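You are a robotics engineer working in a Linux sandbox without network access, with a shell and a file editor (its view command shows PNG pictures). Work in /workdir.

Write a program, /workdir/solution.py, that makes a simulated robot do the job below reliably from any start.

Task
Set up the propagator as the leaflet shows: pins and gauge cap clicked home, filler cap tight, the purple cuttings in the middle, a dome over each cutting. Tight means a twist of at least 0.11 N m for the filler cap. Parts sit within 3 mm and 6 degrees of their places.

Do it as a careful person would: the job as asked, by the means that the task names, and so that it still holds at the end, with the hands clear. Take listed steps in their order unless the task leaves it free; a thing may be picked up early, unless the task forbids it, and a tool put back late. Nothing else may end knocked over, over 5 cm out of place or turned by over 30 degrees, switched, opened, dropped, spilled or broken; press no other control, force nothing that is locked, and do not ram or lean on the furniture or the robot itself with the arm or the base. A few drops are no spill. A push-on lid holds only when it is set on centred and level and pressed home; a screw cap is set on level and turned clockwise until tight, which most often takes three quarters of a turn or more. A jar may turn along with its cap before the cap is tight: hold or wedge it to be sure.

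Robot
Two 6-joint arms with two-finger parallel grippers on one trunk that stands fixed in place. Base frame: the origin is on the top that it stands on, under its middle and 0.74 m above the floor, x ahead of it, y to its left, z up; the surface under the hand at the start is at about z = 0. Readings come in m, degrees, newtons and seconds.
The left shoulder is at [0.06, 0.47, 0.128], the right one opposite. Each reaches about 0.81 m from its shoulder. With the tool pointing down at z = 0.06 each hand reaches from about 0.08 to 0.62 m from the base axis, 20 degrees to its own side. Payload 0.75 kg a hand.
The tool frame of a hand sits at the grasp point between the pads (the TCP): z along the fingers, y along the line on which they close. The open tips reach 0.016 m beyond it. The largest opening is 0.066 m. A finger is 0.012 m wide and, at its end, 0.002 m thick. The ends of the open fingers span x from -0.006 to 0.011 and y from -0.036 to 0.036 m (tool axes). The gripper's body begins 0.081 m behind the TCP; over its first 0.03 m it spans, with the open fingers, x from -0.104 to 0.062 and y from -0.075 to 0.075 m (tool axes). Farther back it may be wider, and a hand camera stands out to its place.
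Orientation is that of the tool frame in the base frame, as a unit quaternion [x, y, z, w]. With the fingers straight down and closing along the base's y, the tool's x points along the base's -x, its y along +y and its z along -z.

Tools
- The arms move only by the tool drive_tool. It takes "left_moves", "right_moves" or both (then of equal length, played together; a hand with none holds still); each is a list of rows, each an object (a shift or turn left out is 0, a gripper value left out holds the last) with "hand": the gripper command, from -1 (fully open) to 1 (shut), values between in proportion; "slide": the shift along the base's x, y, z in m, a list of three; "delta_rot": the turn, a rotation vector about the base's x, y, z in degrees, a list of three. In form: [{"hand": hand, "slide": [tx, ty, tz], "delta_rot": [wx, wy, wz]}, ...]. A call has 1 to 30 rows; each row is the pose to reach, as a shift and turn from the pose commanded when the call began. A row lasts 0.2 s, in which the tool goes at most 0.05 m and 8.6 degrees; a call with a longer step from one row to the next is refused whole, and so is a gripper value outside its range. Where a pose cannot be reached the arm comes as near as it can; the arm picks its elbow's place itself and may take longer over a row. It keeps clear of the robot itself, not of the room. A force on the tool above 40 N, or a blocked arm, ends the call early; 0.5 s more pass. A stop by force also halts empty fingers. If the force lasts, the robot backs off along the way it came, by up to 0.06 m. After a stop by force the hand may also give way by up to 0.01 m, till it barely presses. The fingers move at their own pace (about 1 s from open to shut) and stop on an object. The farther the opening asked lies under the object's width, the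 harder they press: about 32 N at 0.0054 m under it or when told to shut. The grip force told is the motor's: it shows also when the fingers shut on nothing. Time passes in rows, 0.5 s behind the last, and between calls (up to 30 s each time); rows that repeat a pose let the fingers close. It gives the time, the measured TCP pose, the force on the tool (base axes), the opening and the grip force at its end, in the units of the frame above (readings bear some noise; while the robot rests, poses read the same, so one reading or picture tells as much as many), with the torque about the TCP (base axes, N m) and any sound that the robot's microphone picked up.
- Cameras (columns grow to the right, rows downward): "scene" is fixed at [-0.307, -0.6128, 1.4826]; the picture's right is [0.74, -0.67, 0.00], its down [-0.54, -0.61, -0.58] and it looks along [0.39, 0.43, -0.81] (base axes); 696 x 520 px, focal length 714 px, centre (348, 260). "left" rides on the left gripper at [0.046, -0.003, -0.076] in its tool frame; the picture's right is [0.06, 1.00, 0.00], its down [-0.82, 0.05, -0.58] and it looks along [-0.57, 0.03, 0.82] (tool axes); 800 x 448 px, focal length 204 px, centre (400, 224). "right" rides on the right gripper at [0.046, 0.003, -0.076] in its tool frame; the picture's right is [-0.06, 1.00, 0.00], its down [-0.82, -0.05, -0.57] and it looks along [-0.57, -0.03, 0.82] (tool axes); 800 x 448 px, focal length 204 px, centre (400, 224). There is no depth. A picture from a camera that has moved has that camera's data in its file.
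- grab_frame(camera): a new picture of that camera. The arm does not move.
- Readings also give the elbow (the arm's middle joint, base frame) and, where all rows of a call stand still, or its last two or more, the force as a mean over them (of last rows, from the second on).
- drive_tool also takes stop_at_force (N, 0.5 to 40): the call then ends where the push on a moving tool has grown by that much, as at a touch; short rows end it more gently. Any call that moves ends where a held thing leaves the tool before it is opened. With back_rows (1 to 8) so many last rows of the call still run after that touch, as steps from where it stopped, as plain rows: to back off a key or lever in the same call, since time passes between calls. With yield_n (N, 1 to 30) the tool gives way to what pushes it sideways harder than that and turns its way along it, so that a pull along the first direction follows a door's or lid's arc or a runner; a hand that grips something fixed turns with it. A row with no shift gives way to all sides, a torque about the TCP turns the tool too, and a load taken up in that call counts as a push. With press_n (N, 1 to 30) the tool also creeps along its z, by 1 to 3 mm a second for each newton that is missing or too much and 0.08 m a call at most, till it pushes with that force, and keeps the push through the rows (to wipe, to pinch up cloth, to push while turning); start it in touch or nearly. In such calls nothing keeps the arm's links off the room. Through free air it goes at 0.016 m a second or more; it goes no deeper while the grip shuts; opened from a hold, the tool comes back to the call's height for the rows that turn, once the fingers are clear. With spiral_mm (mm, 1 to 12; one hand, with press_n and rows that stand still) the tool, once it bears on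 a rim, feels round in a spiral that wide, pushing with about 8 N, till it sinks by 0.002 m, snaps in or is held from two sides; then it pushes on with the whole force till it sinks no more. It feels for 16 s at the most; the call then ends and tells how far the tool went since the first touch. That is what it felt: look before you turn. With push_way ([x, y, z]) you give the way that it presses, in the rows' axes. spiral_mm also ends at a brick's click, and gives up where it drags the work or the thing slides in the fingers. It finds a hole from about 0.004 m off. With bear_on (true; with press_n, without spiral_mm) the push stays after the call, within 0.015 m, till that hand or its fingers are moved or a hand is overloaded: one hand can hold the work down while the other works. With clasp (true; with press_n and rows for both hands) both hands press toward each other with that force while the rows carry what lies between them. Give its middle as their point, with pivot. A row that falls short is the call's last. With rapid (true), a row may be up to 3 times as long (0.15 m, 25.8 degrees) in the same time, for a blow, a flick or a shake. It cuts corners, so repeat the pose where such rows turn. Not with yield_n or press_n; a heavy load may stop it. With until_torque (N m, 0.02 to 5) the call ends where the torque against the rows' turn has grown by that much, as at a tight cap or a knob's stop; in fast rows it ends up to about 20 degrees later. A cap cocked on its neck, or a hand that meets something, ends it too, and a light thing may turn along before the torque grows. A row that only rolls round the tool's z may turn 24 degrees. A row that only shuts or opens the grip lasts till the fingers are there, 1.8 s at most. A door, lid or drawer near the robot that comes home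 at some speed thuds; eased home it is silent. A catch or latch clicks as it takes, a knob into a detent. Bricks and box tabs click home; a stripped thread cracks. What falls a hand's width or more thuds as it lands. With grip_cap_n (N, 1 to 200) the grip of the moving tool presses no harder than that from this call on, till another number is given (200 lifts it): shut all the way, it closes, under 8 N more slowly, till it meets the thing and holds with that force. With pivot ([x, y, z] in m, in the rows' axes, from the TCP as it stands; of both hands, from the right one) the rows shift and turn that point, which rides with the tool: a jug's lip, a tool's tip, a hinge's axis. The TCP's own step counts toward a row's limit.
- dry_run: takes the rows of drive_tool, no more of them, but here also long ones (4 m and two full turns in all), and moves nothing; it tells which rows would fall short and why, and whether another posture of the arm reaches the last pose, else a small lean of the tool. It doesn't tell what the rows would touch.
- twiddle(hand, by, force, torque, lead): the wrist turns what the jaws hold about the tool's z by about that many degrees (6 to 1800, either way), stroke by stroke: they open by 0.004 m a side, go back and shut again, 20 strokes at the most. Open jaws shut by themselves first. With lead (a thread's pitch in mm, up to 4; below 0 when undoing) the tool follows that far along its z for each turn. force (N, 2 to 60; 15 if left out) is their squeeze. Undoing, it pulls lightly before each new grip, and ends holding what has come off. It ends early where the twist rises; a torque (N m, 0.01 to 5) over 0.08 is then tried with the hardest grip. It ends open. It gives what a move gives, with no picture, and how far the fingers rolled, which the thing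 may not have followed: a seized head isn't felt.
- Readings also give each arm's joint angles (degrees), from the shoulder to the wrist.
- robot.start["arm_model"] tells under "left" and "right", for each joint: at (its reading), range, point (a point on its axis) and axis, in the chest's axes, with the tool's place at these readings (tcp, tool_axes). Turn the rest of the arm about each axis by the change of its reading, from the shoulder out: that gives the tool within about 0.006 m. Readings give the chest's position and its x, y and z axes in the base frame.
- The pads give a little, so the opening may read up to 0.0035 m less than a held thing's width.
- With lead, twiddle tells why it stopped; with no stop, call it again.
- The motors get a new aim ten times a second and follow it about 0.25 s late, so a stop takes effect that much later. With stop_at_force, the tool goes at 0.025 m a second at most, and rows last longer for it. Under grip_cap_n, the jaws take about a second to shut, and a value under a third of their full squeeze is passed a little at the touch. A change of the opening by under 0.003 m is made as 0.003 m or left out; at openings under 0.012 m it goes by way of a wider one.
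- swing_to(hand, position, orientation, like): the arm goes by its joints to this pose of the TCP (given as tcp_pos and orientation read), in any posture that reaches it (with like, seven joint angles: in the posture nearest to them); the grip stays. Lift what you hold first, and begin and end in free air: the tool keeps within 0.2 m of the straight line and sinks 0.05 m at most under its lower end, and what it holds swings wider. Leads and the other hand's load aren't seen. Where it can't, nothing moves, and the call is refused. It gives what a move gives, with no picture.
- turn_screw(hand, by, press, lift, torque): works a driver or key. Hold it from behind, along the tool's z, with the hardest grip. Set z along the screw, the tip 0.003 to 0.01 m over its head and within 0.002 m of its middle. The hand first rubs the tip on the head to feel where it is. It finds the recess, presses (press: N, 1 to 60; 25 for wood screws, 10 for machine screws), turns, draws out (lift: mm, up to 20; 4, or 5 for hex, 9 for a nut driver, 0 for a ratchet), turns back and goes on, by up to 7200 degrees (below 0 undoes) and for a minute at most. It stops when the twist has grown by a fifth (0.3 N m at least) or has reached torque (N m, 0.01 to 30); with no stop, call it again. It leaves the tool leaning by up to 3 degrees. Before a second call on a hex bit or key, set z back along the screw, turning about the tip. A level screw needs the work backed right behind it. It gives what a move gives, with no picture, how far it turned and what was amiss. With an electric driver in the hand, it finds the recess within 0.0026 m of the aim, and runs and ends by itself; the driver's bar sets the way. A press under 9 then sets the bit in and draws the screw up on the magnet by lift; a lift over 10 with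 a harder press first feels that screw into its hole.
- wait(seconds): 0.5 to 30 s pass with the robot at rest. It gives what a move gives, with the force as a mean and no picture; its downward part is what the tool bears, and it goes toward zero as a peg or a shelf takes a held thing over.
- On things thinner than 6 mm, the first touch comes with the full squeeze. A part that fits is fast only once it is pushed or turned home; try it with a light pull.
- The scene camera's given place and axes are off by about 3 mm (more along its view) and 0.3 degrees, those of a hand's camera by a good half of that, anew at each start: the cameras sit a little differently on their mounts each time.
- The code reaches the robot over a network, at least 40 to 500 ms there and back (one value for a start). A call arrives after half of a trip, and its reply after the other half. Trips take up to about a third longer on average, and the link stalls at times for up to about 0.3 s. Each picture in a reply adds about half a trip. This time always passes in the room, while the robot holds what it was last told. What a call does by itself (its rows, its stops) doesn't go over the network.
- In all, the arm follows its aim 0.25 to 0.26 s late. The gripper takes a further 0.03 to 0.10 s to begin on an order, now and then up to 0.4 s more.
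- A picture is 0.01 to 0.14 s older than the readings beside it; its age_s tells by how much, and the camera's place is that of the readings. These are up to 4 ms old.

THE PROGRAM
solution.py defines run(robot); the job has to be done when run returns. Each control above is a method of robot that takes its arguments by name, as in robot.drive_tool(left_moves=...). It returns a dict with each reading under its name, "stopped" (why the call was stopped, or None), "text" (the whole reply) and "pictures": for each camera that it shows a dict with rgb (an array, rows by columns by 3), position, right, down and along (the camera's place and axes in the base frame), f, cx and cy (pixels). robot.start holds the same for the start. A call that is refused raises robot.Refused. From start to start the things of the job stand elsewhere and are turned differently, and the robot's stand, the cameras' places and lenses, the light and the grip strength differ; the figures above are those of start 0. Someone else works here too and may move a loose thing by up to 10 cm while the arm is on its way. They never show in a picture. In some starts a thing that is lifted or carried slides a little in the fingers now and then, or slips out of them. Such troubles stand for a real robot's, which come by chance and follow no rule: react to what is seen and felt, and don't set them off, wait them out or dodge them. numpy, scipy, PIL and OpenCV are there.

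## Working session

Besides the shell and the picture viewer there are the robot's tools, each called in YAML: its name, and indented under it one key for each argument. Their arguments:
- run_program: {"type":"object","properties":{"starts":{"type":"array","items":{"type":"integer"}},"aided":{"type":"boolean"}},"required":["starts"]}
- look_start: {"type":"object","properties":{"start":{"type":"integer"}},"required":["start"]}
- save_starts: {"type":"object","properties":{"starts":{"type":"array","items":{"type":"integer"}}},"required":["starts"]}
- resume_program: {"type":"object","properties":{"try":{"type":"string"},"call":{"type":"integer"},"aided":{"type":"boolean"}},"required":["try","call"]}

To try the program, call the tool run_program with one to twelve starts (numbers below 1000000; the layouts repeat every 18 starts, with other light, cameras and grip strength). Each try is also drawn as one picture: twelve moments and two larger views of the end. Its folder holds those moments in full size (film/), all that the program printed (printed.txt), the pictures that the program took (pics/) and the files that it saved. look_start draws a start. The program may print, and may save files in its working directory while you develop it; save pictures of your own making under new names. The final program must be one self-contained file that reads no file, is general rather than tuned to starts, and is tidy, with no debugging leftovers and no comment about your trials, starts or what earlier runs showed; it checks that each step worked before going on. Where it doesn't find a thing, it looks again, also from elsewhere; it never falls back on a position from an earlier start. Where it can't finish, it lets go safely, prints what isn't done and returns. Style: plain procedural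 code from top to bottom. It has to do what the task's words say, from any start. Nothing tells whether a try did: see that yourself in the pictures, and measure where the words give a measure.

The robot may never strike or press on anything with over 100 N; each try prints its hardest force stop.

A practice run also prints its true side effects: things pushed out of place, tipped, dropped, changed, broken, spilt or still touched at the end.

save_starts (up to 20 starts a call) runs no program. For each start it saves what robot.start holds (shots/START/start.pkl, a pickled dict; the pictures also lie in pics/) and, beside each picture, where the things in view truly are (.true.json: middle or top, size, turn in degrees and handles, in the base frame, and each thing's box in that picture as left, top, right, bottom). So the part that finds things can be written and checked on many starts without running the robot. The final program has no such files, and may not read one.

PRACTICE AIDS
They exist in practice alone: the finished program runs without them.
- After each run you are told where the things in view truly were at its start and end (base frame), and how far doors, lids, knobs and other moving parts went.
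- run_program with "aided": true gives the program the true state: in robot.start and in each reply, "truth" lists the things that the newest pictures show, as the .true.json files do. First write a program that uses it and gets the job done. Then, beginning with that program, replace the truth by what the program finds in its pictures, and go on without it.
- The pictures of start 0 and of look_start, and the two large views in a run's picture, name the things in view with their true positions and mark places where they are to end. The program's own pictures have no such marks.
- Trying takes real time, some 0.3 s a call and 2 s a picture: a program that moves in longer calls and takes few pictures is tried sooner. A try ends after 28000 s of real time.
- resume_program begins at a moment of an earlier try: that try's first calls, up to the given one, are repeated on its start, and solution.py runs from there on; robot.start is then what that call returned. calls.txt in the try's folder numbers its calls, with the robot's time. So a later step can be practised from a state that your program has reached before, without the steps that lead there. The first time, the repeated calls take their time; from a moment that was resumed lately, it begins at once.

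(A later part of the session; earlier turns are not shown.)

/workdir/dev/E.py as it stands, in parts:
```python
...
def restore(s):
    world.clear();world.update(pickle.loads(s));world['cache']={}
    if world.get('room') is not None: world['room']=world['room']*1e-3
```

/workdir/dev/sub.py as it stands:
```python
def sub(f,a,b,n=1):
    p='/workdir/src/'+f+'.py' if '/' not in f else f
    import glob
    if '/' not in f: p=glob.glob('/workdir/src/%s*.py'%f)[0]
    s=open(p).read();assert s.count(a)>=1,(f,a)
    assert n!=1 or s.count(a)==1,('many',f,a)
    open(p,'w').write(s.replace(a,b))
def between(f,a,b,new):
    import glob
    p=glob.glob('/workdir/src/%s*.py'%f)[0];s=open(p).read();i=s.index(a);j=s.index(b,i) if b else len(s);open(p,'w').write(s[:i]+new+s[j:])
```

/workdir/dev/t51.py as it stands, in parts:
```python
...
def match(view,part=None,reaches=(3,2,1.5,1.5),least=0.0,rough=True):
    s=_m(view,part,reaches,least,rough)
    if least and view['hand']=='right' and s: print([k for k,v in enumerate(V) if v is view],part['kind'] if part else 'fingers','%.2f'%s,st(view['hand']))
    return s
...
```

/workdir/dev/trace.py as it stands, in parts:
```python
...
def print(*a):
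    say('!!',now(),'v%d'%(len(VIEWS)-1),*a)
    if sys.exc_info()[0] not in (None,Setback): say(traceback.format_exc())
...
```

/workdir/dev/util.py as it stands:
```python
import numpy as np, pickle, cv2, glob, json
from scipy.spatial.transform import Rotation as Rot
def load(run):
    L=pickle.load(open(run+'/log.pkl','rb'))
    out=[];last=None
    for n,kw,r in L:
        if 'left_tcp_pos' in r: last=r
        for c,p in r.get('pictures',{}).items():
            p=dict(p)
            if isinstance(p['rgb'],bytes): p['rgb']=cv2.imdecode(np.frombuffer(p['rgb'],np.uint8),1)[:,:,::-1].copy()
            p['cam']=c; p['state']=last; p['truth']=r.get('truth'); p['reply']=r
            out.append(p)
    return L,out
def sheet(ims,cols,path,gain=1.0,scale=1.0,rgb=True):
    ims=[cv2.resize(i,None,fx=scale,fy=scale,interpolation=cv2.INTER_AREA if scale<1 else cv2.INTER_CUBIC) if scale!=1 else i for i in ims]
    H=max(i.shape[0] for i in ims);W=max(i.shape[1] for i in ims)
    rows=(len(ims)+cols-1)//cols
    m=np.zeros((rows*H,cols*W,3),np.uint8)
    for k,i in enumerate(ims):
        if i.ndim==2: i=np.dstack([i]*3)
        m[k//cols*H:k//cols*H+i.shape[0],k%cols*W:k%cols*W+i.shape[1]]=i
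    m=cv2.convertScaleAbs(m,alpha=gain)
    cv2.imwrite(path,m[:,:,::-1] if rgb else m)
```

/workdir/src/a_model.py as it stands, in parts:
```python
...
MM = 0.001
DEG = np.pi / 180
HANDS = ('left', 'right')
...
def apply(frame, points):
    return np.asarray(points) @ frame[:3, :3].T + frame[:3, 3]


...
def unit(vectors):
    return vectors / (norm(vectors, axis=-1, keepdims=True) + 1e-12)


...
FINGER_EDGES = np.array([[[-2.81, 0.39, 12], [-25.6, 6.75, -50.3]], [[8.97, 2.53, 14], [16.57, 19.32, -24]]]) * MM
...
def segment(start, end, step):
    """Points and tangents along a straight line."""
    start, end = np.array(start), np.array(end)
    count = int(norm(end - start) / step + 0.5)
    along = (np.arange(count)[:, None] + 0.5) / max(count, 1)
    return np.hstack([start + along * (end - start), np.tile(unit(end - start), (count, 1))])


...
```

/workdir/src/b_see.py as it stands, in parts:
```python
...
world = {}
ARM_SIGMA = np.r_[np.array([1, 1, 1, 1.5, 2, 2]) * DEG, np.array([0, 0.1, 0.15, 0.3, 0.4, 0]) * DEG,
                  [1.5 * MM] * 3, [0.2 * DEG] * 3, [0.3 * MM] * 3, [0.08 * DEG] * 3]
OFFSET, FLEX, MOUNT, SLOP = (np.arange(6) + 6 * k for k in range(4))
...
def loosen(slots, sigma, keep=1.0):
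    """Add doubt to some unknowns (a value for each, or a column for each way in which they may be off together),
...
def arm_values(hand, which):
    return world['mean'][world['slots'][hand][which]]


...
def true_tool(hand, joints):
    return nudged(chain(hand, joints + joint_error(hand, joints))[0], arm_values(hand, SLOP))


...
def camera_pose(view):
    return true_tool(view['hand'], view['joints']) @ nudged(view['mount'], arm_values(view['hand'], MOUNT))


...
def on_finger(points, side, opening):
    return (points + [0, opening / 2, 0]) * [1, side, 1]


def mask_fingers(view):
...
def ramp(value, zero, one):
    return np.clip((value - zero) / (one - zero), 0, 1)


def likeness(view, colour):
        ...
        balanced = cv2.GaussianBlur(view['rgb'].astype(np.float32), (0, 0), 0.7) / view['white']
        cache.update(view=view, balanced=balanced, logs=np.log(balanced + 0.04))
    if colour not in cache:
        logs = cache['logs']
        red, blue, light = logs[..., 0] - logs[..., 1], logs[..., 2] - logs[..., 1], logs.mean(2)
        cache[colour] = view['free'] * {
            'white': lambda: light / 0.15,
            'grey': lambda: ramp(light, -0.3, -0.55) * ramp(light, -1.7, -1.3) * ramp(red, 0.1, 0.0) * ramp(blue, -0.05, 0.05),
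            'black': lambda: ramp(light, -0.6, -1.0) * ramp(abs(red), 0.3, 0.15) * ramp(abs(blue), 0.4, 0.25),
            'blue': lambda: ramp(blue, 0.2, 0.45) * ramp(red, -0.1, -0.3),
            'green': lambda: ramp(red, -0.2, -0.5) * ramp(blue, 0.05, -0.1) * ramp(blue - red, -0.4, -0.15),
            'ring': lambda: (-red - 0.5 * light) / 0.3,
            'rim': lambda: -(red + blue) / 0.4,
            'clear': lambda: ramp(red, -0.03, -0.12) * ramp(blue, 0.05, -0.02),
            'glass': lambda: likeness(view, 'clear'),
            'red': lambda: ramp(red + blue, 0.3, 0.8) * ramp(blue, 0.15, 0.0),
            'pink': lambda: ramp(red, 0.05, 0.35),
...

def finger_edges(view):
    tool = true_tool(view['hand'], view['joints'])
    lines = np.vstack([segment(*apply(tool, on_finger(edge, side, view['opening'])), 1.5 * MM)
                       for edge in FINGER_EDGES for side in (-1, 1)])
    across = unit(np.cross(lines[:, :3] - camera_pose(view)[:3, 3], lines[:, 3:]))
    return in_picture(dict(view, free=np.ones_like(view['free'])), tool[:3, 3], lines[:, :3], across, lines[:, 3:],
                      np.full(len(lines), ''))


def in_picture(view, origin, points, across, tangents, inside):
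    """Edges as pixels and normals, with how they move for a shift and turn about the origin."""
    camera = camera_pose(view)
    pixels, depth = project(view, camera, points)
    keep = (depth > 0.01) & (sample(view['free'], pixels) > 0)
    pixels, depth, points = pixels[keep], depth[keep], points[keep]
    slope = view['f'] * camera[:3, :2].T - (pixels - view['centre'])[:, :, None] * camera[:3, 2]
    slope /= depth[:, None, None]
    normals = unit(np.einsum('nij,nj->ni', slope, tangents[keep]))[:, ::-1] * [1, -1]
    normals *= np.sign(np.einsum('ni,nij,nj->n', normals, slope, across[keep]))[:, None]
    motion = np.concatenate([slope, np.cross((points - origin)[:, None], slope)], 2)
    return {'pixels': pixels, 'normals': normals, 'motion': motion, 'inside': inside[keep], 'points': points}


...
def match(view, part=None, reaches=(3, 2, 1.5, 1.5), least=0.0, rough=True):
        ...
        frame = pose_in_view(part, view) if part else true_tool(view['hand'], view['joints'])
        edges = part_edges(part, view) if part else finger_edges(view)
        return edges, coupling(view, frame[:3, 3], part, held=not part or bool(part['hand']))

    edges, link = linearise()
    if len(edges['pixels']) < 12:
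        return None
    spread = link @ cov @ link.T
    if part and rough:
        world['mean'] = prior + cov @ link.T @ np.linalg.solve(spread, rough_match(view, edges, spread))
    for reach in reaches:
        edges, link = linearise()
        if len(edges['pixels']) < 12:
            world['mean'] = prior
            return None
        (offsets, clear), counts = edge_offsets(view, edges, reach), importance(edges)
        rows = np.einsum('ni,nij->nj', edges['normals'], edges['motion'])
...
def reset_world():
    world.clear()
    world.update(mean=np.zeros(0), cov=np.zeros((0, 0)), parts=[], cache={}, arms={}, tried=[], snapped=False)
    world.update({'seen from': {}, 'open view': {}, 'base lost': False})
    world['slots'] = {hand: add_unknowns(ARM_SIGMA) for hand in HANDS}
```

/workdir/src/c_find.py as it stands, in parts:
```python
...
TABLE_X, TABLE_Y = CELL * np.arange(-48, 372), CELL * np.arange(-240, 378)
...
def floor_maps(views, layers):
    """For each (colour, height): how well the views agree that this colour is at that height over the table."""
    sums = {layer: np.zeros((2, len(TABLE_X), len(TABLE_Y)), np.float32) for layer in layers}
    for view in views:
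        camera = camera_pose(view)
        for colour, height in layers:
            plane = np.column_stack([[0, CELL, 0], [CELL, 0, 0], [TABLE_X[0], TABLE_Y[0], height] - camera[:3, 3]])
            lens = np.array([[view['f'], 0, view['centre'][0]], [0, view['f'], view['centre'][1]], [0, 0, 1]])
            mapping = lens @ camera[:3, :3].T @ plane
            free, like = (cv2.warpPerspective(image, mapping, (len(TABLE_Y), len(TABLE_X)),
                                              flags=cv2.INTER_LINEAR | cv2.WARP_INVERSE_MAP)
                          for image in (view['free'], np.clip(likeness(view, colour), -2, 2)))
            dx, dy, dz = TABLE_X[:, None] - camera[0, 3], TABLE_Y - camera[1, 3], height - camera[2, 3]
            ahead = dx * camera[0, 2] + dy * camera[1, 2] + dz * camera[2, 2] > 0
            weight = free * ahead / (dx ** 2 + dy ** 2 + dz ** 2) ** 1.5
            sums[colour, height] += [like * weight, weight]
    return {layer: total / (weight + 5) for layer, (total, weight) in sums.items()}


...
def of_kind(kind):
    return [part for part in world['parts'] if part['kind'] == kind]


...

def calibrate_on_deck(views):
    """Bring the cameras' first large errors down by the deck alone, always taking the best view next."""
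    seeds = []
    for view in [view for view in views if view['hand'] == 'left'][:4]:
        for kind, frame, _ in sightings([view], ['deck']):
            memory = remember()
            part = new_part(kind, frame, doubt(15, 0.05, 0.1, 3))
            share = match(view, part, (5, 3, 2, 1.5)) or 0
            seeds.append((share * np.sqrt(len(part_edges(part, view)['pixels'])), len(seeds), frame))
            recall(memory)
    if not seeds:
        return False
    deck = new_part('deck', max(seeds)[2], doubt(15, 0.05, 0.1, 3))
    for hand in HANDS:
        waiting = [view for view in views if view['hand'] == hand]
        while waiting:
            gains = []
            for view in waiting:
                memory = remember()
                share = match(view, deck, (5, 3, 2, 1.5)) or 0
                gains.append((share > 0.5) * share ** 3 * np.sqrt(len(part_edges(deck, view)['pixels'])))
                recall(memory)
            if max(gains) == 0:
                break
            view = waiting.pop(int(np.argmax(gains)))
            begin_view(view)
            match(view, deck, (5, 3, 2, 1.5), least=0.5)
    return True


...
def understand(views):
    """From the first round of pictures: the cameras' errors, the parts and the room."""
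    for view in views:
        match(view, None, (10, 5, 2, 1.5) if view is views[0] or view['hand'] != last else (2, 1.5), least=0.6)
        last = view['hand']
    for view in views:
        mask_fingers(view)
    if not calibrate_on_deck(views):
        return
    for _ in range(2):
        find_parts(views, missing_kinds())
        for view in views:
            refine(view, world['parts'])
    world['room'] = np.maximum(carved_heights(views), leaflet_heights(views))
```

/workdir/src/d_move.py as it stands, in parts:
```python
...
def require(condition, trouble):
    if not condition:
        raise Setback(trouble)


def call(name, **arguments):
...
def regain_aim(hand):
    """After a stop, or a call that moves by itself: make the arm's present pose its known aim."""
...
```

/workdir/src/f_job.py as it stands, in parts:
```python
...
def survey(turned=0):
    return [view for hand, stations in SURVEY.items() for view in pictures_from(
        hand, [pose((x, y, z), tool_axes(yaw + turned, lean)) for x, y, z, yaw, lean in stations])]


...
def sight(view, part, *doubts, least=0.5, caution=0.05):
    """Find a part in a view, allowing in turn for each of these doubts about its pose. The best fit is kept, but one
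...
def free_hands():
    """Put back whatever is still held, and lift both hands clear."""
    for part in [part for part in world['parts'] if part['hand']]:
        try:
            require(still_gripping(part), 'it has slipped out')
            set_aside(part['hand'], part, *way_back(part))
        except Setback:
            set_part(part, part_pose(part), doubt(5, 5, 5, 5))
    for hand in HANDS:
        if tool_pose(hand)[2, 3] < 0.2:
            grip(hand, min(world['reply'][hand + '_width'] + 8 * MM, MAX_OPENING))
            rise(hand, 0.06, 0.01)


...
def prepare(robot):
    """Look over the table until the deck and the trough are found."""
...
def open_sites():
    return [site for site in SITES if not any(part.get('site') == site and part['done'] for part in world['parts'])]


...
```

View /workdir/v/a.png

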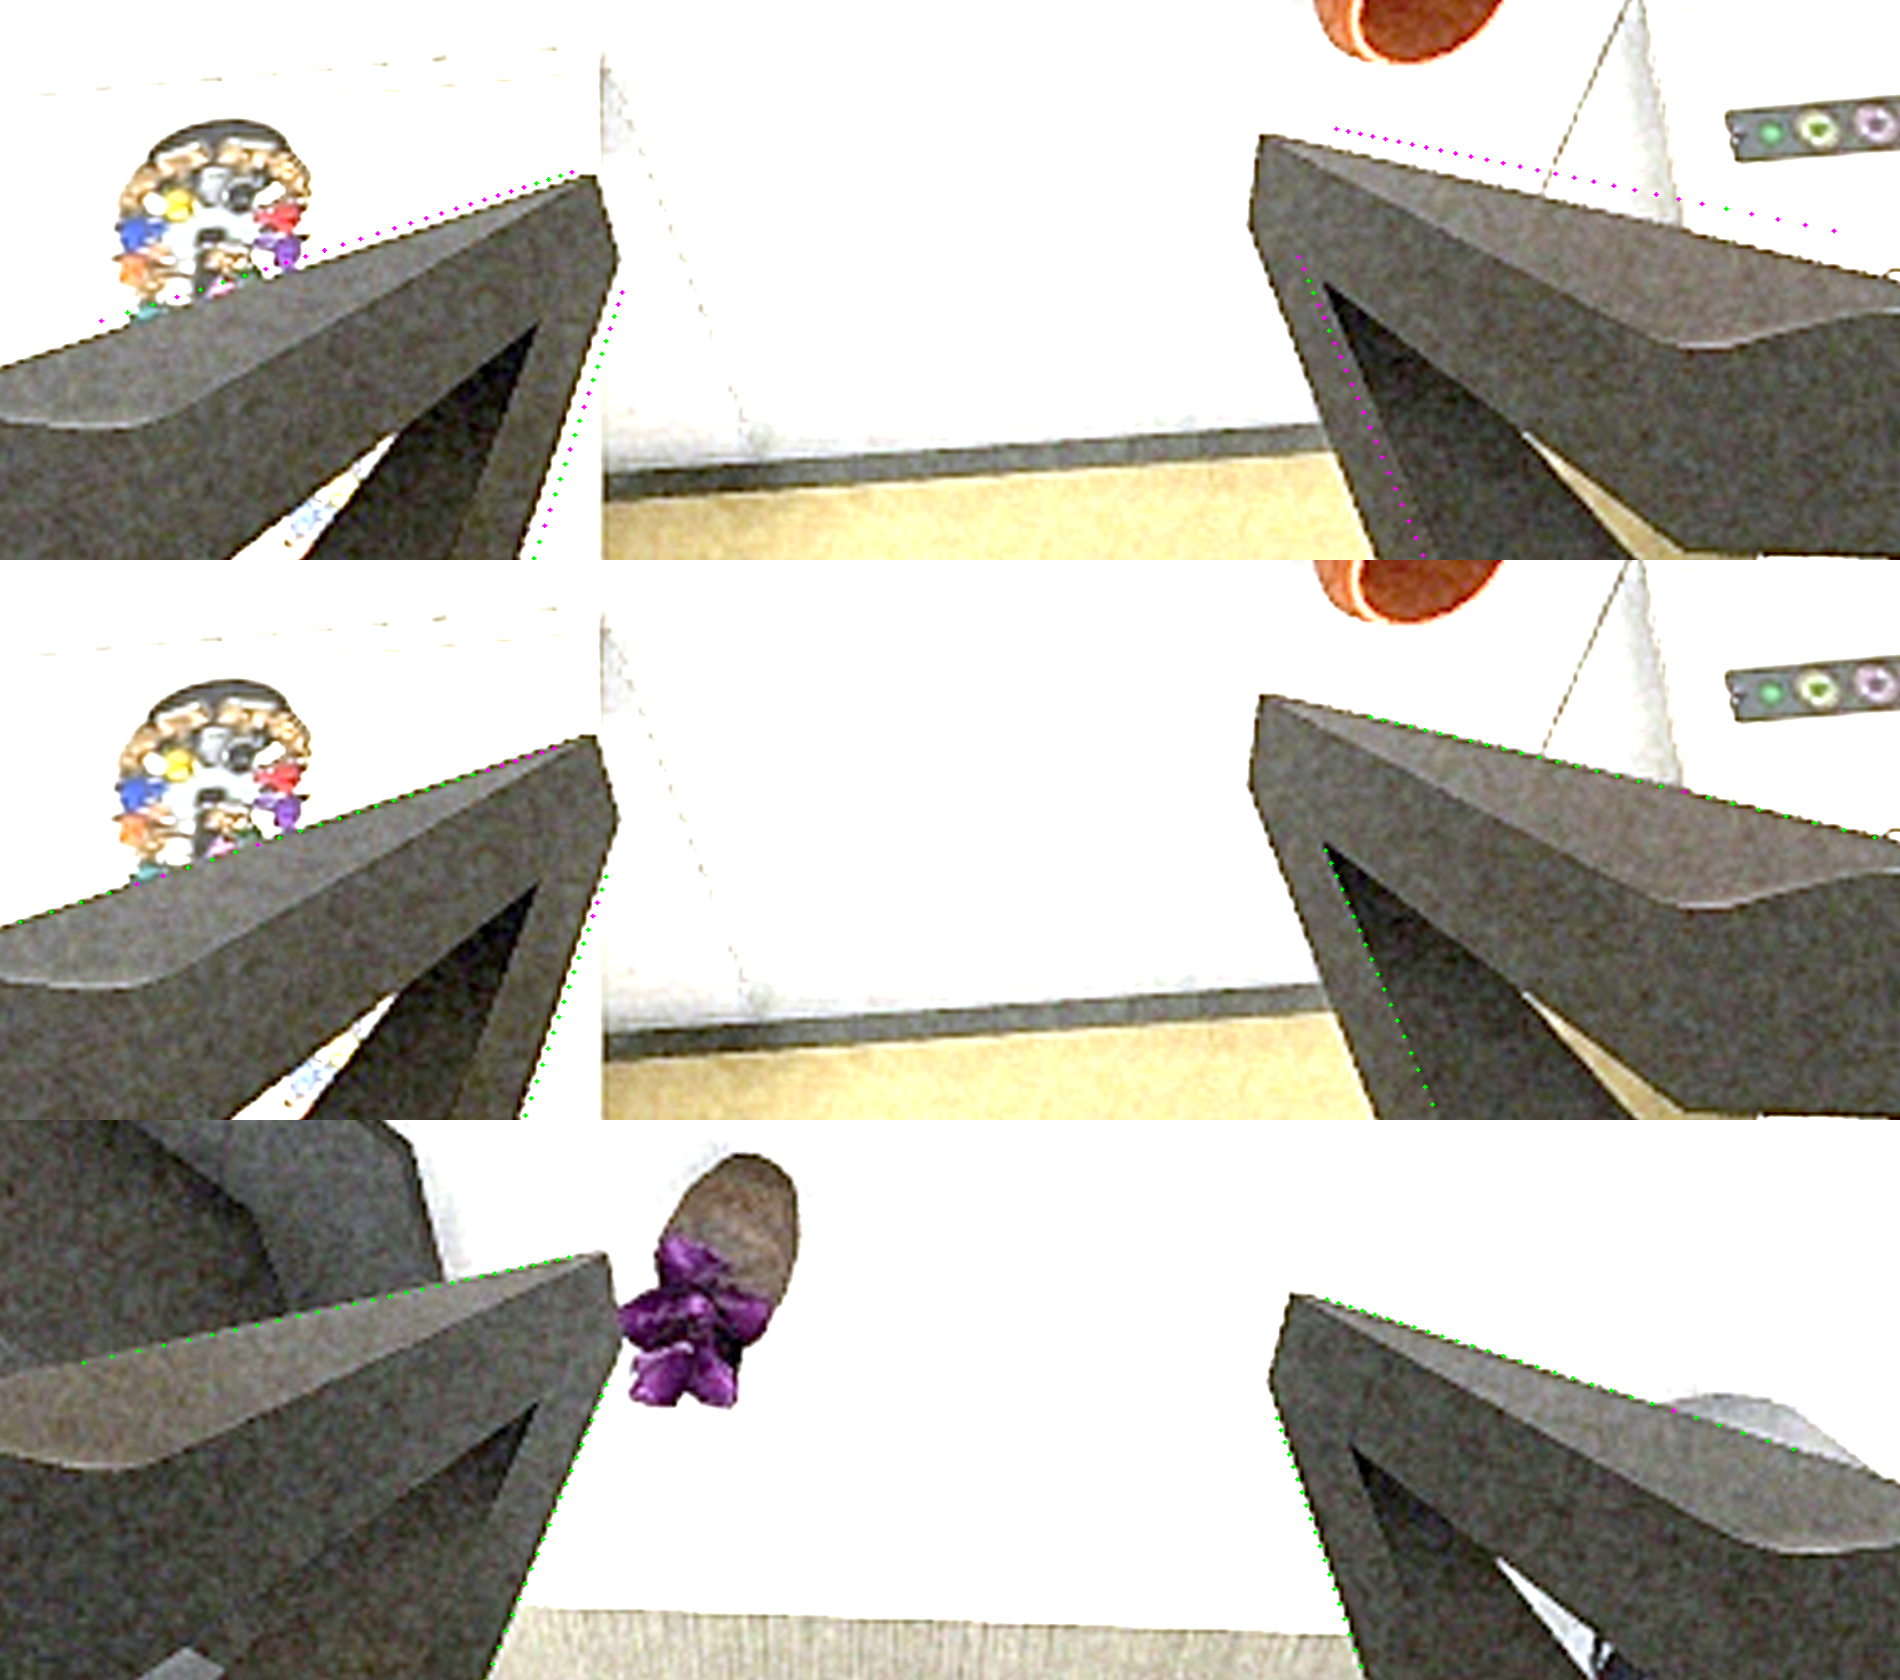

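```bash
cd /workdir/dev; export OPENBLAS_NUM_THREADS=1; cp -r ../src ../src_030; cat sub.py; cat > p1.py <<'E'
from sub import *
between('b_','def finger_edges(view):','def in_picture(','''def finger_edges(view):
    tool = true_tool(view['hand'], view['joints'])
    eye, lines = camera_pose(view)[:3, 3], []
    for side in (-1, 1):
        ends = apply(tool, on_finger(FINGER_EDGES, side, view['opening']))
        for edge in ends:
            outwards = np.cross(edge[0] - eye, edge[1] - edge[0]) @ (edge[0] - ends.mean((0, 1))) > 0
            lines.append(segment(*(edge if outwards else edge[::-1]), 1.5 * MM))
    points, tangents = np.hsplit(np.vstack(lines), 2)
    return in_picture(view, tool[:3, 3], points, unit(np.cross(points - eye, tangents)), tangents, np.full(len(points), 'dark'))


''')
sub('b_',"""            'black': lambda""","""            'dark': lambda: ramp(light, -0.4, -1.0),
            'black': lambda""")
sub('b_',"    if part and rough:","    if rough:")
sub('c_','''def calibrate_on_deck(views):''','''def calibrate_on_fingers(views):
    """The fingers stand still in a hand's pictures, dark against what is mostly behind them: they tell how its camera sits."""
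    still = dict(views[0], rgb=np.percentile([view['rgb'] for view in views], 70, axis=0))
    loosen(world['slots'][still['hand']][MOUNT], np.r_[3 * MM * still['mount'][:3, 2], 0, 0, 0][:, None])
    match(dict(still, free=np.ones_like(still['free'])), None, (5, 3, 2, 1.5), least=0.6)
    for view in views:
        match(dict(view, free=np.ones_like(view['free'])), None, (2, 1.5), least=0.6, rough=False)
    for view in views:
        mask_fingers(view)


def calibrate_on_deck(views):''')
between('c_','''    for view in views:
        match(view, None, (10, 5''','    if not calibrate_on_deck(views):','''    for hand in HANDS:
        calibrate_on_fingers([view for view in views if view['hand'] == hand])
''')
E
python p1.py; diff -r ../src ../src_030 | head -80; ls -d ../runs/0{2,3}*/dev.pkl | wc -l; du -sh ../runs; df -h /workdir | tail -1
cat > t53.py <<'E'
import E
from E import *
def loadsome(run):
    D=pickle.load(open(glob.glob('/workdir/runs/%s*/dev.pkl'%run)[0],'rb'))
    for v,s,n in D['views'][:28]: v['rgb']=cv2.imdecode(v['rgb'],1)[:,:,::-1].copy();v['free']=cv2.imdecode(v['free'],0)
    return D
_m=E.match
def m2(*a,**k):
    s=_m(*a,**k);S.append(s);return s
E.match=m2
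for run in sys.argv[1:]:
    D=loadsome(run)
    if len(D['views'])<28 or [v[0]['hand'] for v in D['views'][:28]]!=['right']*12+['left']*16: continue
    restore(list(D['cps'].values())[0]);old={h:arm_values(h,MOUNT) for h in HANDS};fl={h:arm_values(h,FLEX)/DEG for h in HANDS}
    reset_world();V=[v[0] for v in D['views'][:28]]
    o=run
    for h in HANDS:
        S=[];calibrate_on_fingers([v for v in V if v['hand']==h]);m=arm_values(h,MOUNT)
        o+=' | %.2f %.2f %s d%s %s fx%.1f'%(S[0],np.median(S[1:]),np.round(m[:3]*1e3,1),np.round((m-old[h])[:3]*1e3,1),np.round((m-old[h])[3:]/DEG,1),abs(fl[h][1:5]/[.1,.15,.3,.4]).max())
    print(o)
E
python t53.py $(cd ../runs; ls -d 02[6-9]_* 030_*)
```

```text
def sub(f,a,b,n=1):
    p='/workdir/src/'+f+'.py' if '/' not in f else f
    import glob
    if '/' not in f: p=glob.glob('/workdir/src/%s*.py'%f)[0]
    s=open(p).read();assert s.count(a)>=1,(f,a)
    assert n!=1 or s.count(a)==1,('many',f,a)
    open(p,'w').write(s.replace(a,b))
def between(f,a,b,new):
    import glob
    p=glob.glob('/workdir/src/%s*.py'%f)[0];s=open(p).read();i=s.index(a);j=s.index(b,i) if b else len(s);open(p,'w').write(s[:i]+new+s[j:])
diff -r ../src/b_see.py ../src_030/b_see.py
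160d159
<             'dark': lambda: ramp(light, -0.4, -1.0),
257,264c256,260
<     eye, lines = camera_pose(view)[:3, 3], []
<     for side in (-1, 1):
<         ends = apply(tool, on_finger(FINGER_EDGES, side, view['opening']))
<         for edge in ends:
<             outwards = np.cross(edge[0] - eye, edge[1] - edge[0]) @ (edge[0] - ends.mean((0, 1))) > 0
<             lines.append(segment(*(edge if outwards else edge[::-1]), 1.5 * MM))
<     points, tangents = np.hsplit(np.vstack(lines), 2)
<     return in_picture(view, tool[:3, 3], points, unit(np.cross(points - eye, tangents)), tangents, np.full(len(points), 'dark'))
---
>     lines = np.vstack([segment(*apply(tool, on_finger(edge, side, view['opening'])), 1.5 * MM)
>                        for edge in FINGER_EDGES for side in (-1, 1)])
>     across = unit(np.cross(lines[:, :3] - camera_pose(view)[:3, 3], lines[:, 3:]))
>     return in_picture(dict(view, free=np.ones_like(view['free'])), tool[:3, 3], lines[:, :3], across, lines[:, 3:],
>                       np.full(len(lines), ''))
357c353
<     if rough:
---
>     if part and rough:
diff -r ../src/c_find.py ../src_030/c_find.py
176,186d175
< def calibrate_on_fingers(views):
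<     """The fingers stand still in a hand's pictures, dark against what is mostly behind them: they tell how its camera sits."""
<     still = dict(views[0], rgb=np.percentile([view['rgb'] for view in views], 70, axis=0))
<     loosen(world['slots'][still['hand']][MOUNT], np.r_[3 * MM * still['mount'][:3, 2], 0, 0, 0][:, None])
<     match(dict(still, free=np.ones_like(still['free'])), None, (5, 3, 2, 1.5), least=0.6)
<     for view in views:
<         match(dict(view, free=np.ones_like(view['free'])), None, (2, 1.5), least=0.6, rough=False)
<     for view in views:
<         mask_fingers(view)
< 
< 
320,321c309,313
<     for hand in HANDS:
<         calibrate_on_fingers([view for view in views if view['hand'] == hand])
---
>     for view in views:
>         match(view, None, (10, 5, 2, 1.5) if view is views[0] or view['hand'] != last else (2, 1.5), least=0.6)
>         last = view['hand']
>     for view in views:
>         mask_fingers(view)
36
7.9G	../runs
/dev/vda        252G  9.7G   72G  12% /
026_start1 | 1.00 0.69 [-3.4  0.6  3.1] d[ 0.1 -0.   0.2] [-0. -0. -0.] fx1.4 | 1.00 0.96 [ 2.9 -0.8 -3.4] d[-0.1 -0.1 -0.2] [-0.1  0.1 -0. ] fx1.8
026_start2 | 1.00 0.89 [-0.4  1.7 -0.8] d[-0. -0.  0.] [ 0.  0. -0.] fx1.8 | 1.00 0.91 [-0.8  1.3  4.9] d[-0.1  0.   0.1] [0. 0. 0.] fx0.8
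026_start3 | 1.00 0.91 [ 0.4  0.4 -0.4] d[ 0.1 -0.1  0.2] [-0.1 -0.1 -0.1] fx2.3 | 1.00 0.91 [-0.4 -0.3  3.2] d[-0.   0.2  0.1] [ 0.1 -0.   0. ] fx0.8
026_start4 | 1.00 0.60 [-0.9  1.9  0.9] d[-0.   0.1  0.2] [0.  0.1 0. ] fx1.9 | 1.00 0.88 [-0.9 -0.5  2. ] d[-0.1 -0.1 -0. ] [-0.1  0.  -0. ] fx2.8
026_start5 | 1.00 0.90 [-1.   0.6  0.2] d[-0.  0.  0.] [ 0.  0. -0.] fx1.5 | 1.00 0.91 [-1.6 -0.4  2.2] d[ 0.  -0.1  0. ] [-0.1 -0.  -0. ] fx1.1
026_start8 | 1.00 0.91 [ 0.4  0.5 -2. ] d[ 0.1 -0.   0.1] [-0.  -0.1 -0. ] fx1.5 | 1.00 0.93 [ 0.5 -0.4 -1.6] d[-0.   0.   0.1] [ 0. -0.  0.] fx2.3
027_start1 | 1.00 0.92 [-3.7  0.6  3. ] d[-0.1 -0.2  0. ] [-0.1  0.1 -0. ] fx0.2 | 1.00 0.95 [ 2.9 -0.8 -3.3] d[-0.1  0.  -0.2] [0.  0.1 0. ] fx0.9
027_start2 | 1.00 0.84 [-0.7  1.5 -0.8] d[-0.2 -0.3 -0.2] [-0.1  0.1 -0.1] fx0.9 | 1.00 0.85 [-0.7  1.   4.9] d[-0.  -0.1  0.1] [ 0.  0. -0.] fx0.5
027_start3 | 1.00 0.84 [ 0.1  0.3 -0.8] d[-0.1 -0.5 -0.1] [-0.2  0.  -0.1] fx0.5 | 1.00 0.91 [-0.4 -0.5  3.1] d[0.1 0.  0.1] [ 0.1 -0.1 -0. ] fx0.7
027_start4 | 1.00 0.85 [-1.2  1.4  0.6] d[-0.1 -0.2  0. ] [-0.1  0.  -0. ] fx0.4 | 1.00 0.84 [-0.8 -0.3  2.1] d[-0.   0.1  0.1] [ 0.1  0.  -0. ] fx1.0
027_start5 | 1.00 0.89 [-1.1  0.6  0.1] d[-0.1 -0.1 -0. ] [-0.1  0.  -0. ] fx0.3 | 1.00 0.91 [-1.6 -0.3  2.2] d[-0.  -0.1 -0.1] [-0.   0.1 -0. ] fx1.4
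027_start8 | 1.00 0.90 [ 0.4  0.4 -2.3] d[-0.1 -0.1 -0.1] [-0.   0.1 -0. ] fx0.8 | 1.00 0.92 [ 0.5 -0.3 -1.6] d[-0.   0.3  0.1] [ 0.2 -0.   0.1] fx2.4
028_start20 | 1.00 0.89 [ 1.2 -0.4 -2.2] d[-0.1 -0.1 -0.1] [-0.1  0.1 -0. ] fx0.8 | 1.00 0.91 [-2.2  0.8  3. ] d[-0.   0.2  0.1] [0.1 0.  0. ] fx0.8
028_start21 | 1.00 0.84 [ 0.4 -0.  -0.1] d[ 0.  -0.1  0.1] [-0.1  0.  -0. ] fx0.4 | 1.00 0.89 [ 0.2  2.3 -0.3] d[0.  0.1 0. ] [0.1 0.  0. ] fx2.2
028_start22 | 1.00 0.38 [-0.7  1.7 -0.2] d[-0.1  0.4  0.3] [0.  0.1 0.1] fx0.5 | 1.00 0.89 [-0.2  1.5 -1.2] d[-0.1  0.1 -0. ] [0.1 0.1 0. ] fx0.6
028_start23 | 1.00 0.90 [-1.   3.1 -0.5] d[-1.9  2.8  6.1] [0.2 0.  0.7] fx5.9 | 1.00 0.89 [-2.7 -0.9  1.9] d[-0.  0. -0.] [0.  0.1 0. ] fx0.7
028_start24 | 1.00 0.87 [ 2.7  2.1 -2.5] d[ 0.1 -0.2  0.1] [-0.1 -0.  -0. ] fx1.1 | 1.00 0.84 [ 0.7  0.1 -0.2] d[-0.1 -0.2  0.2] [-0.  -0.  -0.1] fx0.4
028_start26 | 1.00 0.88 [-1.4  1.2  2.1] d[-0.  -0.1 -0.1] [-0.   0.1 -0. ] fx1.2 | 1.00 0.89 [-1.4  1.5  2.1] d[-0.  0.  0.] [0. 0. 0.] fx0.4
029_start25 | 1.00 0.89 [-1.   0.8  1.7] d[ 0.  -0.1  0.1] [-0.1 -0.  -0. ] fx0.2 | 1.00 0.89 [0.6 2.8 0.7] d[-0.   0.1 -0. ] [0.1 0.  0. ] fx0.4
029_start27 | 1.00 0.91 [ 2.1  0.6 -1.2] d[ 0.1 -0.1  0. ] [-0.1 -0.  -0. ] fx0.6 | 1.00 0.95 [ 2.7 -0.   0.8] d[-0.   0.3  0. ] [0.2 0.  0.1] fx0.5
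029_start28 | 1.00 0.92 [-1.7  0.6  2.2] d[-0.1 -0.2  0. ] [-0.1  0.1 -0. ] fx0.6 | 1.00 0.90 [-2.5  1.5  2. ] d[0.  0.1 0.1] [ 0.1 -0.   0. ] fx0.3
029_start29 | 1.00 0.90 [-1.4 -0.9 -1. ] d[-0.1 -0.  -0. ] [-0.1  0.1 -0. ] fx0.5 | 1.00 0.90 [2.7 1.  0.1] d[-0.1  0.3  0.1] [0.2 0.  0.1] fx0.9
029_start30 | 1.00 0.94 [ 4.2 -0.4 -2.5] d[ 1.1 -0.1  6.8] [-0.1 -0.2 -0. ] fx2.0 | 1.00 0.89 [-0.2  1.5  1.5] d[-0.   0.2  0.1] [0.1 0.  0. ] fx0.4
029_start31 | 1.00 0.89 [-1.2  2.   1.3] d[-0.  -0.2  0.1] [-0.1  0.  -0.1] fx0.5 | 1.00 0.85 [-1.2 -1.7  0.4] d[-0.1  0.1 -0.1] [0.1 0.  0. ] fx0.6
030_start32 | 1.00 0.93 [-1.8  1.9  3.1] d[-0.1 -0.1 -0. ] [-0.   0.1 -0. ] fx1.5 | 1.00 0.91 [-1.4  1.3  5.8] d[-0.1  0.3  0.1] [0.2 0.1 0.1] fx0.7
030_start34 | 1.00 0.77 [ 1.7  0.8 -2.2] d[-0.2 -0.2 -0.2] [-0.2  0.1 -0.1] fx0.4 | 1.00 0.85 [-0.7  1.6  0.9] d[-0.   0.2  0.1] [ 0.1 -0.   0. ] fx0.4
030_start35 | 1.00 0.76 [-1.7 -0.3  1.1] d[ 0.  -0.   0.2] [-0.1 -0.  -0. ] fx0.6 | 1.00 0.90 [ 0.   0.6 -2.1] d[-0.1  0.1  0. ] [0.1 0.1 0. ] fx0.7
030_start36 | 1.00 0.93 [ 0.8  0.8 -1.2] d[ 0.1 -0.2  0. ] [-0.1 -0.  -0.1] fx1.2 | 1.00 0.93 [ 2.7  2.8 -3. ] d[ 3.   5.  -9.8] [0.5 0.  1.3] fx8.5
030_start45 | 1.00 0.93 [ 1.4 -0.5 -1.1] d[ 0.1 -0.1  0.1] [-0.  -0.1  0. ] fx0.8 | 1.00 0.93 [ 0.5  1.9 -1.6] d[-0.1  0.2  0. ] [0.1 0.  0.1] fx0.6
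030_start49 | 1.00 0.82 [ 0.9  1.7 -2. ] d[-0.1 -0.3 -0.1] [-0.1  0.  -0.1] fx1.0 | 1.00 0.90 [-0.7  0.3  2.3] d[-0.   0.3  0. ] [0.2 0.  0.1] fx1.0
```

```bash
cd /workdir/dev; export OPENBLAS_NUM_THREADS=1; cat > p2.py <<'E'
from sub import *
between('c_','def calibrate_on_fingers(views):','def calibrate_on_deck(views):','''def calibrate_on_fingers(views):
    """The fingers stand still in a hand's pictures, dark against what is mostly behind them.
    They tell how its camera sits, which is least sure along its line of sight."""
    still = dict(views[0], rgb=np.percentile([view['rgb'] for view in views], 65, axis=0), free=np.ones_like(views[0]['free']))
    loosen(world['slots'][still['hand']][MOUNT], np.r_[3 * MM * still['mount'][:3, 2], 0, 0, 0][:, None])
    for reaches in ((5, 3, 2, 1.5), (2, 1.5)):
        match(still, None, reaches, least=0.6)
    for view in views:
        mask_fingers(view)


''')
between('f_','def prepare(robot):','def open_sites():','''def prepare(robot):
    """Look over the table until the deck and the trough are found, and the arms' errors come out believable."""
    for turned in (0, 25, -25):
        reset_world()
        world.update(robot=robot, room=np.zeros((len(TABLE_X), len(TABLE_Y))))
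        call('wait', seconds=0.5)
        for hand in HANDS:
            regain_aim(hand)
        understand(survey(turned))
        found = of_kind('deck') and of_kind('trough')
        if found and all((abs(arm_values(hand, FLEX)) <= 4.5 * ARM_SIGMA[FLEX]).all() for hand in HANDS):
            break
    require(found, 'the deck and the trough are not to be found')
    of_kind('trough')[0]['done'] = True


''')
E
python p2.py; (python t26.py 030_start36 028_start23 028_start22 > /tmp/a.txt 2>&1 &) ; python t26.py 029_start30 030_start32 026_start4 > /tmp/b.txt 2>&1; sleep 15; cat /tmp/a.txt /tmp/b.txt
```

```text
030_start36 57
cutting q0.96(2 -3 -2); cutting q0.97(1 -3 -2); cutting q0.98(1 -0 -1); cutting q0.98(2 -4 1); deck q0.85(-0 -1 0) yaw -0.7; dome q1.00(-1 -3 -0); dome q1.00(0 -3 -0); dome q1.00(0 -3 -0); dome q1.00(1 -4 -0); filler cap q0.99 AT [284 502   8]; float q0.91(-2 -3 -0); gauge cap q0.92 AT [357 537  11]; pin q0.99 AT [ 142 -148    9]; pin q1.00 AT [166 -68   9]; pot q0.93(-2 -3 -0); pot q0.94(-2 -3 0); pot q0.96(-2 -3 -0); pot q0.97(-1 -0 -0); trough q1.00(0 -2 0) yaw -0.1; tube q0.95(-2 -2 0) MISSING []
  left [-0.09 -0.3   0.8  -0.73 -0.52  0.24] [ 0.    0.03 -0.22 -0.01  0.05  0.  ] [ 0.86  1.03 -1.39  0.5   3.88  0.09]
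  right [-0.8  -0.55  0.74  1.24  0.94  0.84] [ 0.    0.03 -0.1  -0.01 -0.01  0.  ] [ 2.85  2.48 -2.87 -1.34 -5.61  0.66]
028_start23 58
cutting q0.97(6 -4 -2); cutting q0.98(6 -3 -2); cutting q0.98(6 -5 -2); cutting q0.98(6 -6 -2); deck q0.81(3 -2 0) yaw -1.3; dome q0.91(2 -6 -0); dome q1.00(1 -6 -0); dome q1.00(4 -6 -0); dome q1.00(8 -7 -0); filler cap q0.99 AT [331 453   8]; float q0.91(-3 -4 -1); gauge cap q0.80 AT [410 486  11]; pin q0.98 AT [ 105 -170    8]; pin q0.99 AT [121  69   8]; pot q0.87(-1 -6 -0); pot q0.96(-1 -4 -0); pot q0.97(-3 -5 -0); pot q0.99(-4 -4 0); trough q0.99(2 -4 0) yaw -0.6; tube q0.85(-1 0 0) MISSING []
  left [-1.17  0.05 -0.18  0.85 -2.06 -1.04] [ 0.   -0.    0.01 -0.01 -0.07  0.  ] [-0.97  3.27 -0.5   0.78  0.58 -1.14]
  right [-0.15  0.61 -0.72 -1.57  2.43  2.27] [ 0.   -0.03  0.08  0.08  0.07  0.  ] [-2.49 -0.91  2.06  2.86 -3.52  0.89]
028_start22 61
cutting q0.96(2 -2 -2); cutting q0.96(3 -2 -2); cutting q0.98(2 -2 -2); cutting q0.98(2 -3 -2); deck q0.84(1 -1 0) yaw -0.6; dome q0.85(0 -2 -0); dome q1.00(1 -2 -0); dome q1.00(1 -3 -0); dome q1.00(2 -2 -0); filler cap q1.00 AT [143 339   8]; float q0.94(-1 -2 -1); gauge cap q0.92 AT [362 486  13]; pin q0.98 AT [ 356 -236    8]; pin q1.00 AT [  67 -236    9]; pot q0.88(0 -2 -0); pot q0.90(-2 -2 -0); pot q0.91(0 -1 -0); pot q0.97(-0 -0 -0); trough q1.00(1 -2 0) yaw 0.2; tube q0.88(-0 -2 0) MISSING []
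  left [ 0.41 -0.31  0.46 -1.89 -0.58 -0.51] [ 0.    0.03 -0.15 -0.06 -0.02  0.  ] [-0.66  1.47 -0.02  3.28 -3.14 -1.75]
  right [-0.55  0.13  0.1   1.17  0.14 -0.97] [ 0.   -0.01  0.09 -0.02  0.16  0.  ] [-0.11  1.33 -0.77  2.13  1.32  3.27]
029_start30 56
cutting q0.90(-2 5 0); cutting q0.95(-2 3 -2); cutting q0.98(-2 2 -2); cutting q0.98(-2 3 -2); deck q0.79(1 2 0) yaw 0.8; dome q0.97(0 4 -0); dome q1.00(-1 4 -0); dome q1.00(1 4 -0); dome q1.00(1 4 -0); filler cap q0.98 AT [ 82 335   8]; float q0.91(3 4 -0); gauge cap q0.75 AT [388 490  10]; pin q0.96 AT [ 182 -238    8]; pin q0.99 AT [75 69  8]; pot q0.90(2 1 -0); pot q0.94(4 4 0); pot q0.95(2 4 -0); pot q0.96(3 4 0); trough q1.00(1 3 0) yaw 0.6; tube q0.78(2 4 0) MISSING []
  left [-0.22  0.31 -0.04  1.81  0.94  2.74] [ 0.   -0.01 -0.08 -0.03  0.14  0.  ] [ 4.37 -0.27 -2.53  3.82 -0.14 -1.3 ]
  right [ 0.1  -0.06 -0.59  1.13 -0.84  2.99] [ 0.    0.    0.04  0.16 -0.03  0.  ] [-0.16  1.23  1.43  0.54 -2.17  1.5 ]
030_start32 56
cutting q0.92(8 2 -0); cutting q0.96(8 2 -2); cutting q0.98 AT [ 81 262  50]; cutting q0.98(8 2 -2); deck q0.83(8 3 0) yaw -0.5; dome q1.00(7 2 -0); dome q1.00(7 3 -0); dome q1.00(7 4 -0); dome q1.00(8 3 -0); filler cap q0.95 AT [205 328   8]; float q0.89(7 3 -1); gauge cap q0.83 AT [435 512  11]; pin q0.98 AT [ 204 -207    8]; pin q0.99(7 3 -0); pot q0.89(8 3 -0); pot q0.90(8 3 -0); pot q0.92(8 3 -0); pot q0.96(8 3 -0); trough q1.00(8 3 0) yaw -0.2; tube q0.82(8 3 0) MISSING []
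  left [-1.49 -0.    0.88  4.16 -2.97 -3.01] [ 0.   -0.01 -0.12 -0.3   0.22  0.  ] [-1.81  1.99  3.28 -0.61  1.09 -2.87]
  right [-0.91  0.    0.01  3.02 -2.18 -4.76] [ 0.   -0.01 -0.09  0.13  0.21  0.  ] [-1.32  1.12  6.01 -0.21  1.49  0.25]
026_start4 64
cutting q0.96(2 -2 -2); cutting q0.96(3 -3 -2); cutting q0.97(3 -3 -2); cutting q0.98(3 -3 -2); deck q0.85(1 -2 0) yaw -0.7; dome q0.91(-0 -3 -0); dome q0.96(1 -4 -0); dome q0.98(2 -3 -0); dome q1.00(2 -3 -0); filler cap q1.00 AT [143 338   8]; float q0.91(-1 -3 -1); gauge cap q0.87 AT [362 485  12]; pin q0.98 AT [ 356 -237    8]; pin q0.99 AT [  66 -237    8]; pot q0.80(-2 -3 -0); pot q0.85(0 -1 -0); pot q0.86(-0 -3 -0); pot q0.93(-1 -1 -0); trough q1.00(1 -2 0) yaw 0.1; tube q0.84(-0 -3 0) MISSING []
  left [ 0.36 -0.07  0.24 -1.86 -0.35 -0.66] [ 0.    0.01 -0.16 -0.12  0.1   0.  ] [-0.75  2.09  0.91 -4.31  1.13 -0.26]
  right [-0.66 -0.29 -0.04  1.32  0.19 -1.17] [0.   0.03 0.16 0.19 0.21 0.  ] [-1.06 -0.6   2.15  0.8  -0.4   6.35]
```

```bash
cd /workdir; grep -n -B12 -A8 '^!!' runs/030_start32/out.txt | cut -c1-170; echo; grep -B6 -A4 '^!!' runs/030_start49/out.txt | cut -c1-170; cat mk.sh sm.sh
```

```text
170-  lined 911 v163 [ 0.68  0.6  78.98]
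171-  lower [ 0.  0. 18.] off [ 0.31  0.38 17.93]
172-  lined 918 v164 [-0.25  0.06 17.49]
173-  lower [0. 0. 1.] off [0.31 0.41 2.01]
174-  MISFIT 927 v166 dome [ 0.24 -0.18  0.41] 
175-CHECKPOINT ('dome', -29, 18.6) 927
176-== INSTALL ('dome', -29, 18.6)
177-PLAN 929 v167 dome@[443 137  46] left take yaw-44 tilt0 put yaw-46 tilt0 
178-  shut 12.5 14.9
179-  lined 951 v171 [-0.17  0.36 78.13]
180-  lower [ 0.  0. 18.] off [-0.93 -0.24 17.09]
181-  v172 see deck [0.4, 0.42, 0.43, 0.43] FAIL [0. 0. 0.] [0. 0. 0.]
182:!! 958 v172 the trough has moved; trying again
183-end_share 0.62
184-end_share 0.64
185-SEARCH 980 v178 dome {}
186-cpu find_parts 2.44
187-  after search ['dome@[441  39  46]', 'dome@[341 278 116]', 'dome@[527 532  46]', 'dome@[443 137  46]'] []
188-PLAN 995 v182 dome@[443 137  46] left take yaw-14 tilt0 put yaw-16 tilt0 
189-  shut 12.5 15.3
190-  lined 1017 v186 [ 0.43 -0.42 79.9 ]

CHECKPOINT ('deck', 0, 52) 91
== INSTALL ('deck', 0, 52)
PLAN 93 v28 deck@[195 133  13] left take yaw176 tilt0 put yaw0 tilt0 
  shut 18.7 24.2
  v30 held deck [0.4, 0.81]  [-2.  -0.1  0.3] [0.1 0.  0. ]
   [110 drive_tool] stopped in row 4 (left hand): the held thing left the tool; the commanded pose is now the measured one
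!! 111 v30 the left arm did not get through; trying again
SEARCH 113 v31 deck {}
end_share 0.61
end_share 0.32
end_share 0.2
--
  MISFIT 445 v74 filler cap [0.11 0.44 0.5 ] 
CHECKPOINT ('tube', 134, -36.2) 445
== INSTALL ('tube', 134, -36.2)
PLAN 448 v75 tube@[ 141 -177   36] right take yaw120 tilt29 put yaw90 tilt29 
  v75 see tube [0.54, 0.52, 0.53]  [-0.1  0.7 -0. ] [-0. -0. -0.]
  v76 see tube [0.36, 0.36, 0.37] FAIL [0. 0. 0.] [0. 0. 0.]
!! 457 v76 the tube has moved; trying again
SEARCH 459 v77 tube {}
cpu find_parts 3.81
  after search ['tube@[ 141 -177   36]'] ['dome']
PLAN 475 v81 tube@[ 141 -177   36] left take yaw-89 tilt30 put yaw-89 tilt30 
--
  lower [0. 0. 1.] off [-0.24 -0.12  1.81]
  MISFIT 765 v134 pot [ 0.58 -0.11  0.44] 
CHECKPOINT ('pot', 29, -10.2) 765
== INSTALL ('pot', 29, -10.2)
PLAN 768 v135 pot@[ 419 -149   20] right take yaw0 tilt30 put yaw60 tilt29 
  v135 see pot [0.01, 0.01, 0.0] FAIL [0. 0. 0.] [0. 0. 0.]
!! 772 v135 the pot is not where it was; trying again
SEARCH 774 v136 pot {}
cpu find_parts 2.78
  after search ['pot@[ 424 -228   20]', 'pot@[301 173  62]', 'pot@[301 231  62]', 'pot@[ 495 -180   20]'] ['dome']
PLAN 790 v140 pot@[ 495 -180   20] right take yaw-59 tilt30 put yaw-134 tilt29 
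#!/bin/bash
# mk.sh [python lines]  -> dev solution.py
cd /workdir; cat src/[a-z]_*.py dev/shim.py dev/trace.py > solution.py; for l in "$@"; do echo "$l" >> solution.py; done; python -c "import ast;ast.parse(open('solution.py').read())"
#!/bin/bash
# sm.sh RUN : one-screen summary of each start of a run
for d in /workdir/runs/$1*/; do echo "#### $(basename $d) $(grep -c '^== INSTALL' $d/out.txt) sites; last: $(grep '^== INSTALL' $d/out.txt | tail -1 | cut -c11-40) $(grep -o "MISSING.*" $d/out.txt | head -1) $(grep '^cpu' $d/out.txt | tail -1)"; grep "^!!\|REFUSED\|Error\|drive_tool\]\|swing_to\]\|BLOCKED\|LEG" $d/out.txt | grep -v "heard: snap$" | cut -c1-${W:-130} | head -${2:-8}; done
```

```bash
cd /workdir/dev; export OPENBLAS_NUM_THREADS=1; python show.py 030_start32 2 950 171:deck,dome 172:deck,dome; cp ../v/a.png ../v/b.png; python show.py 030_start49 2 800 75:tube:70 76:tube:70
```

```text
(no output)
```

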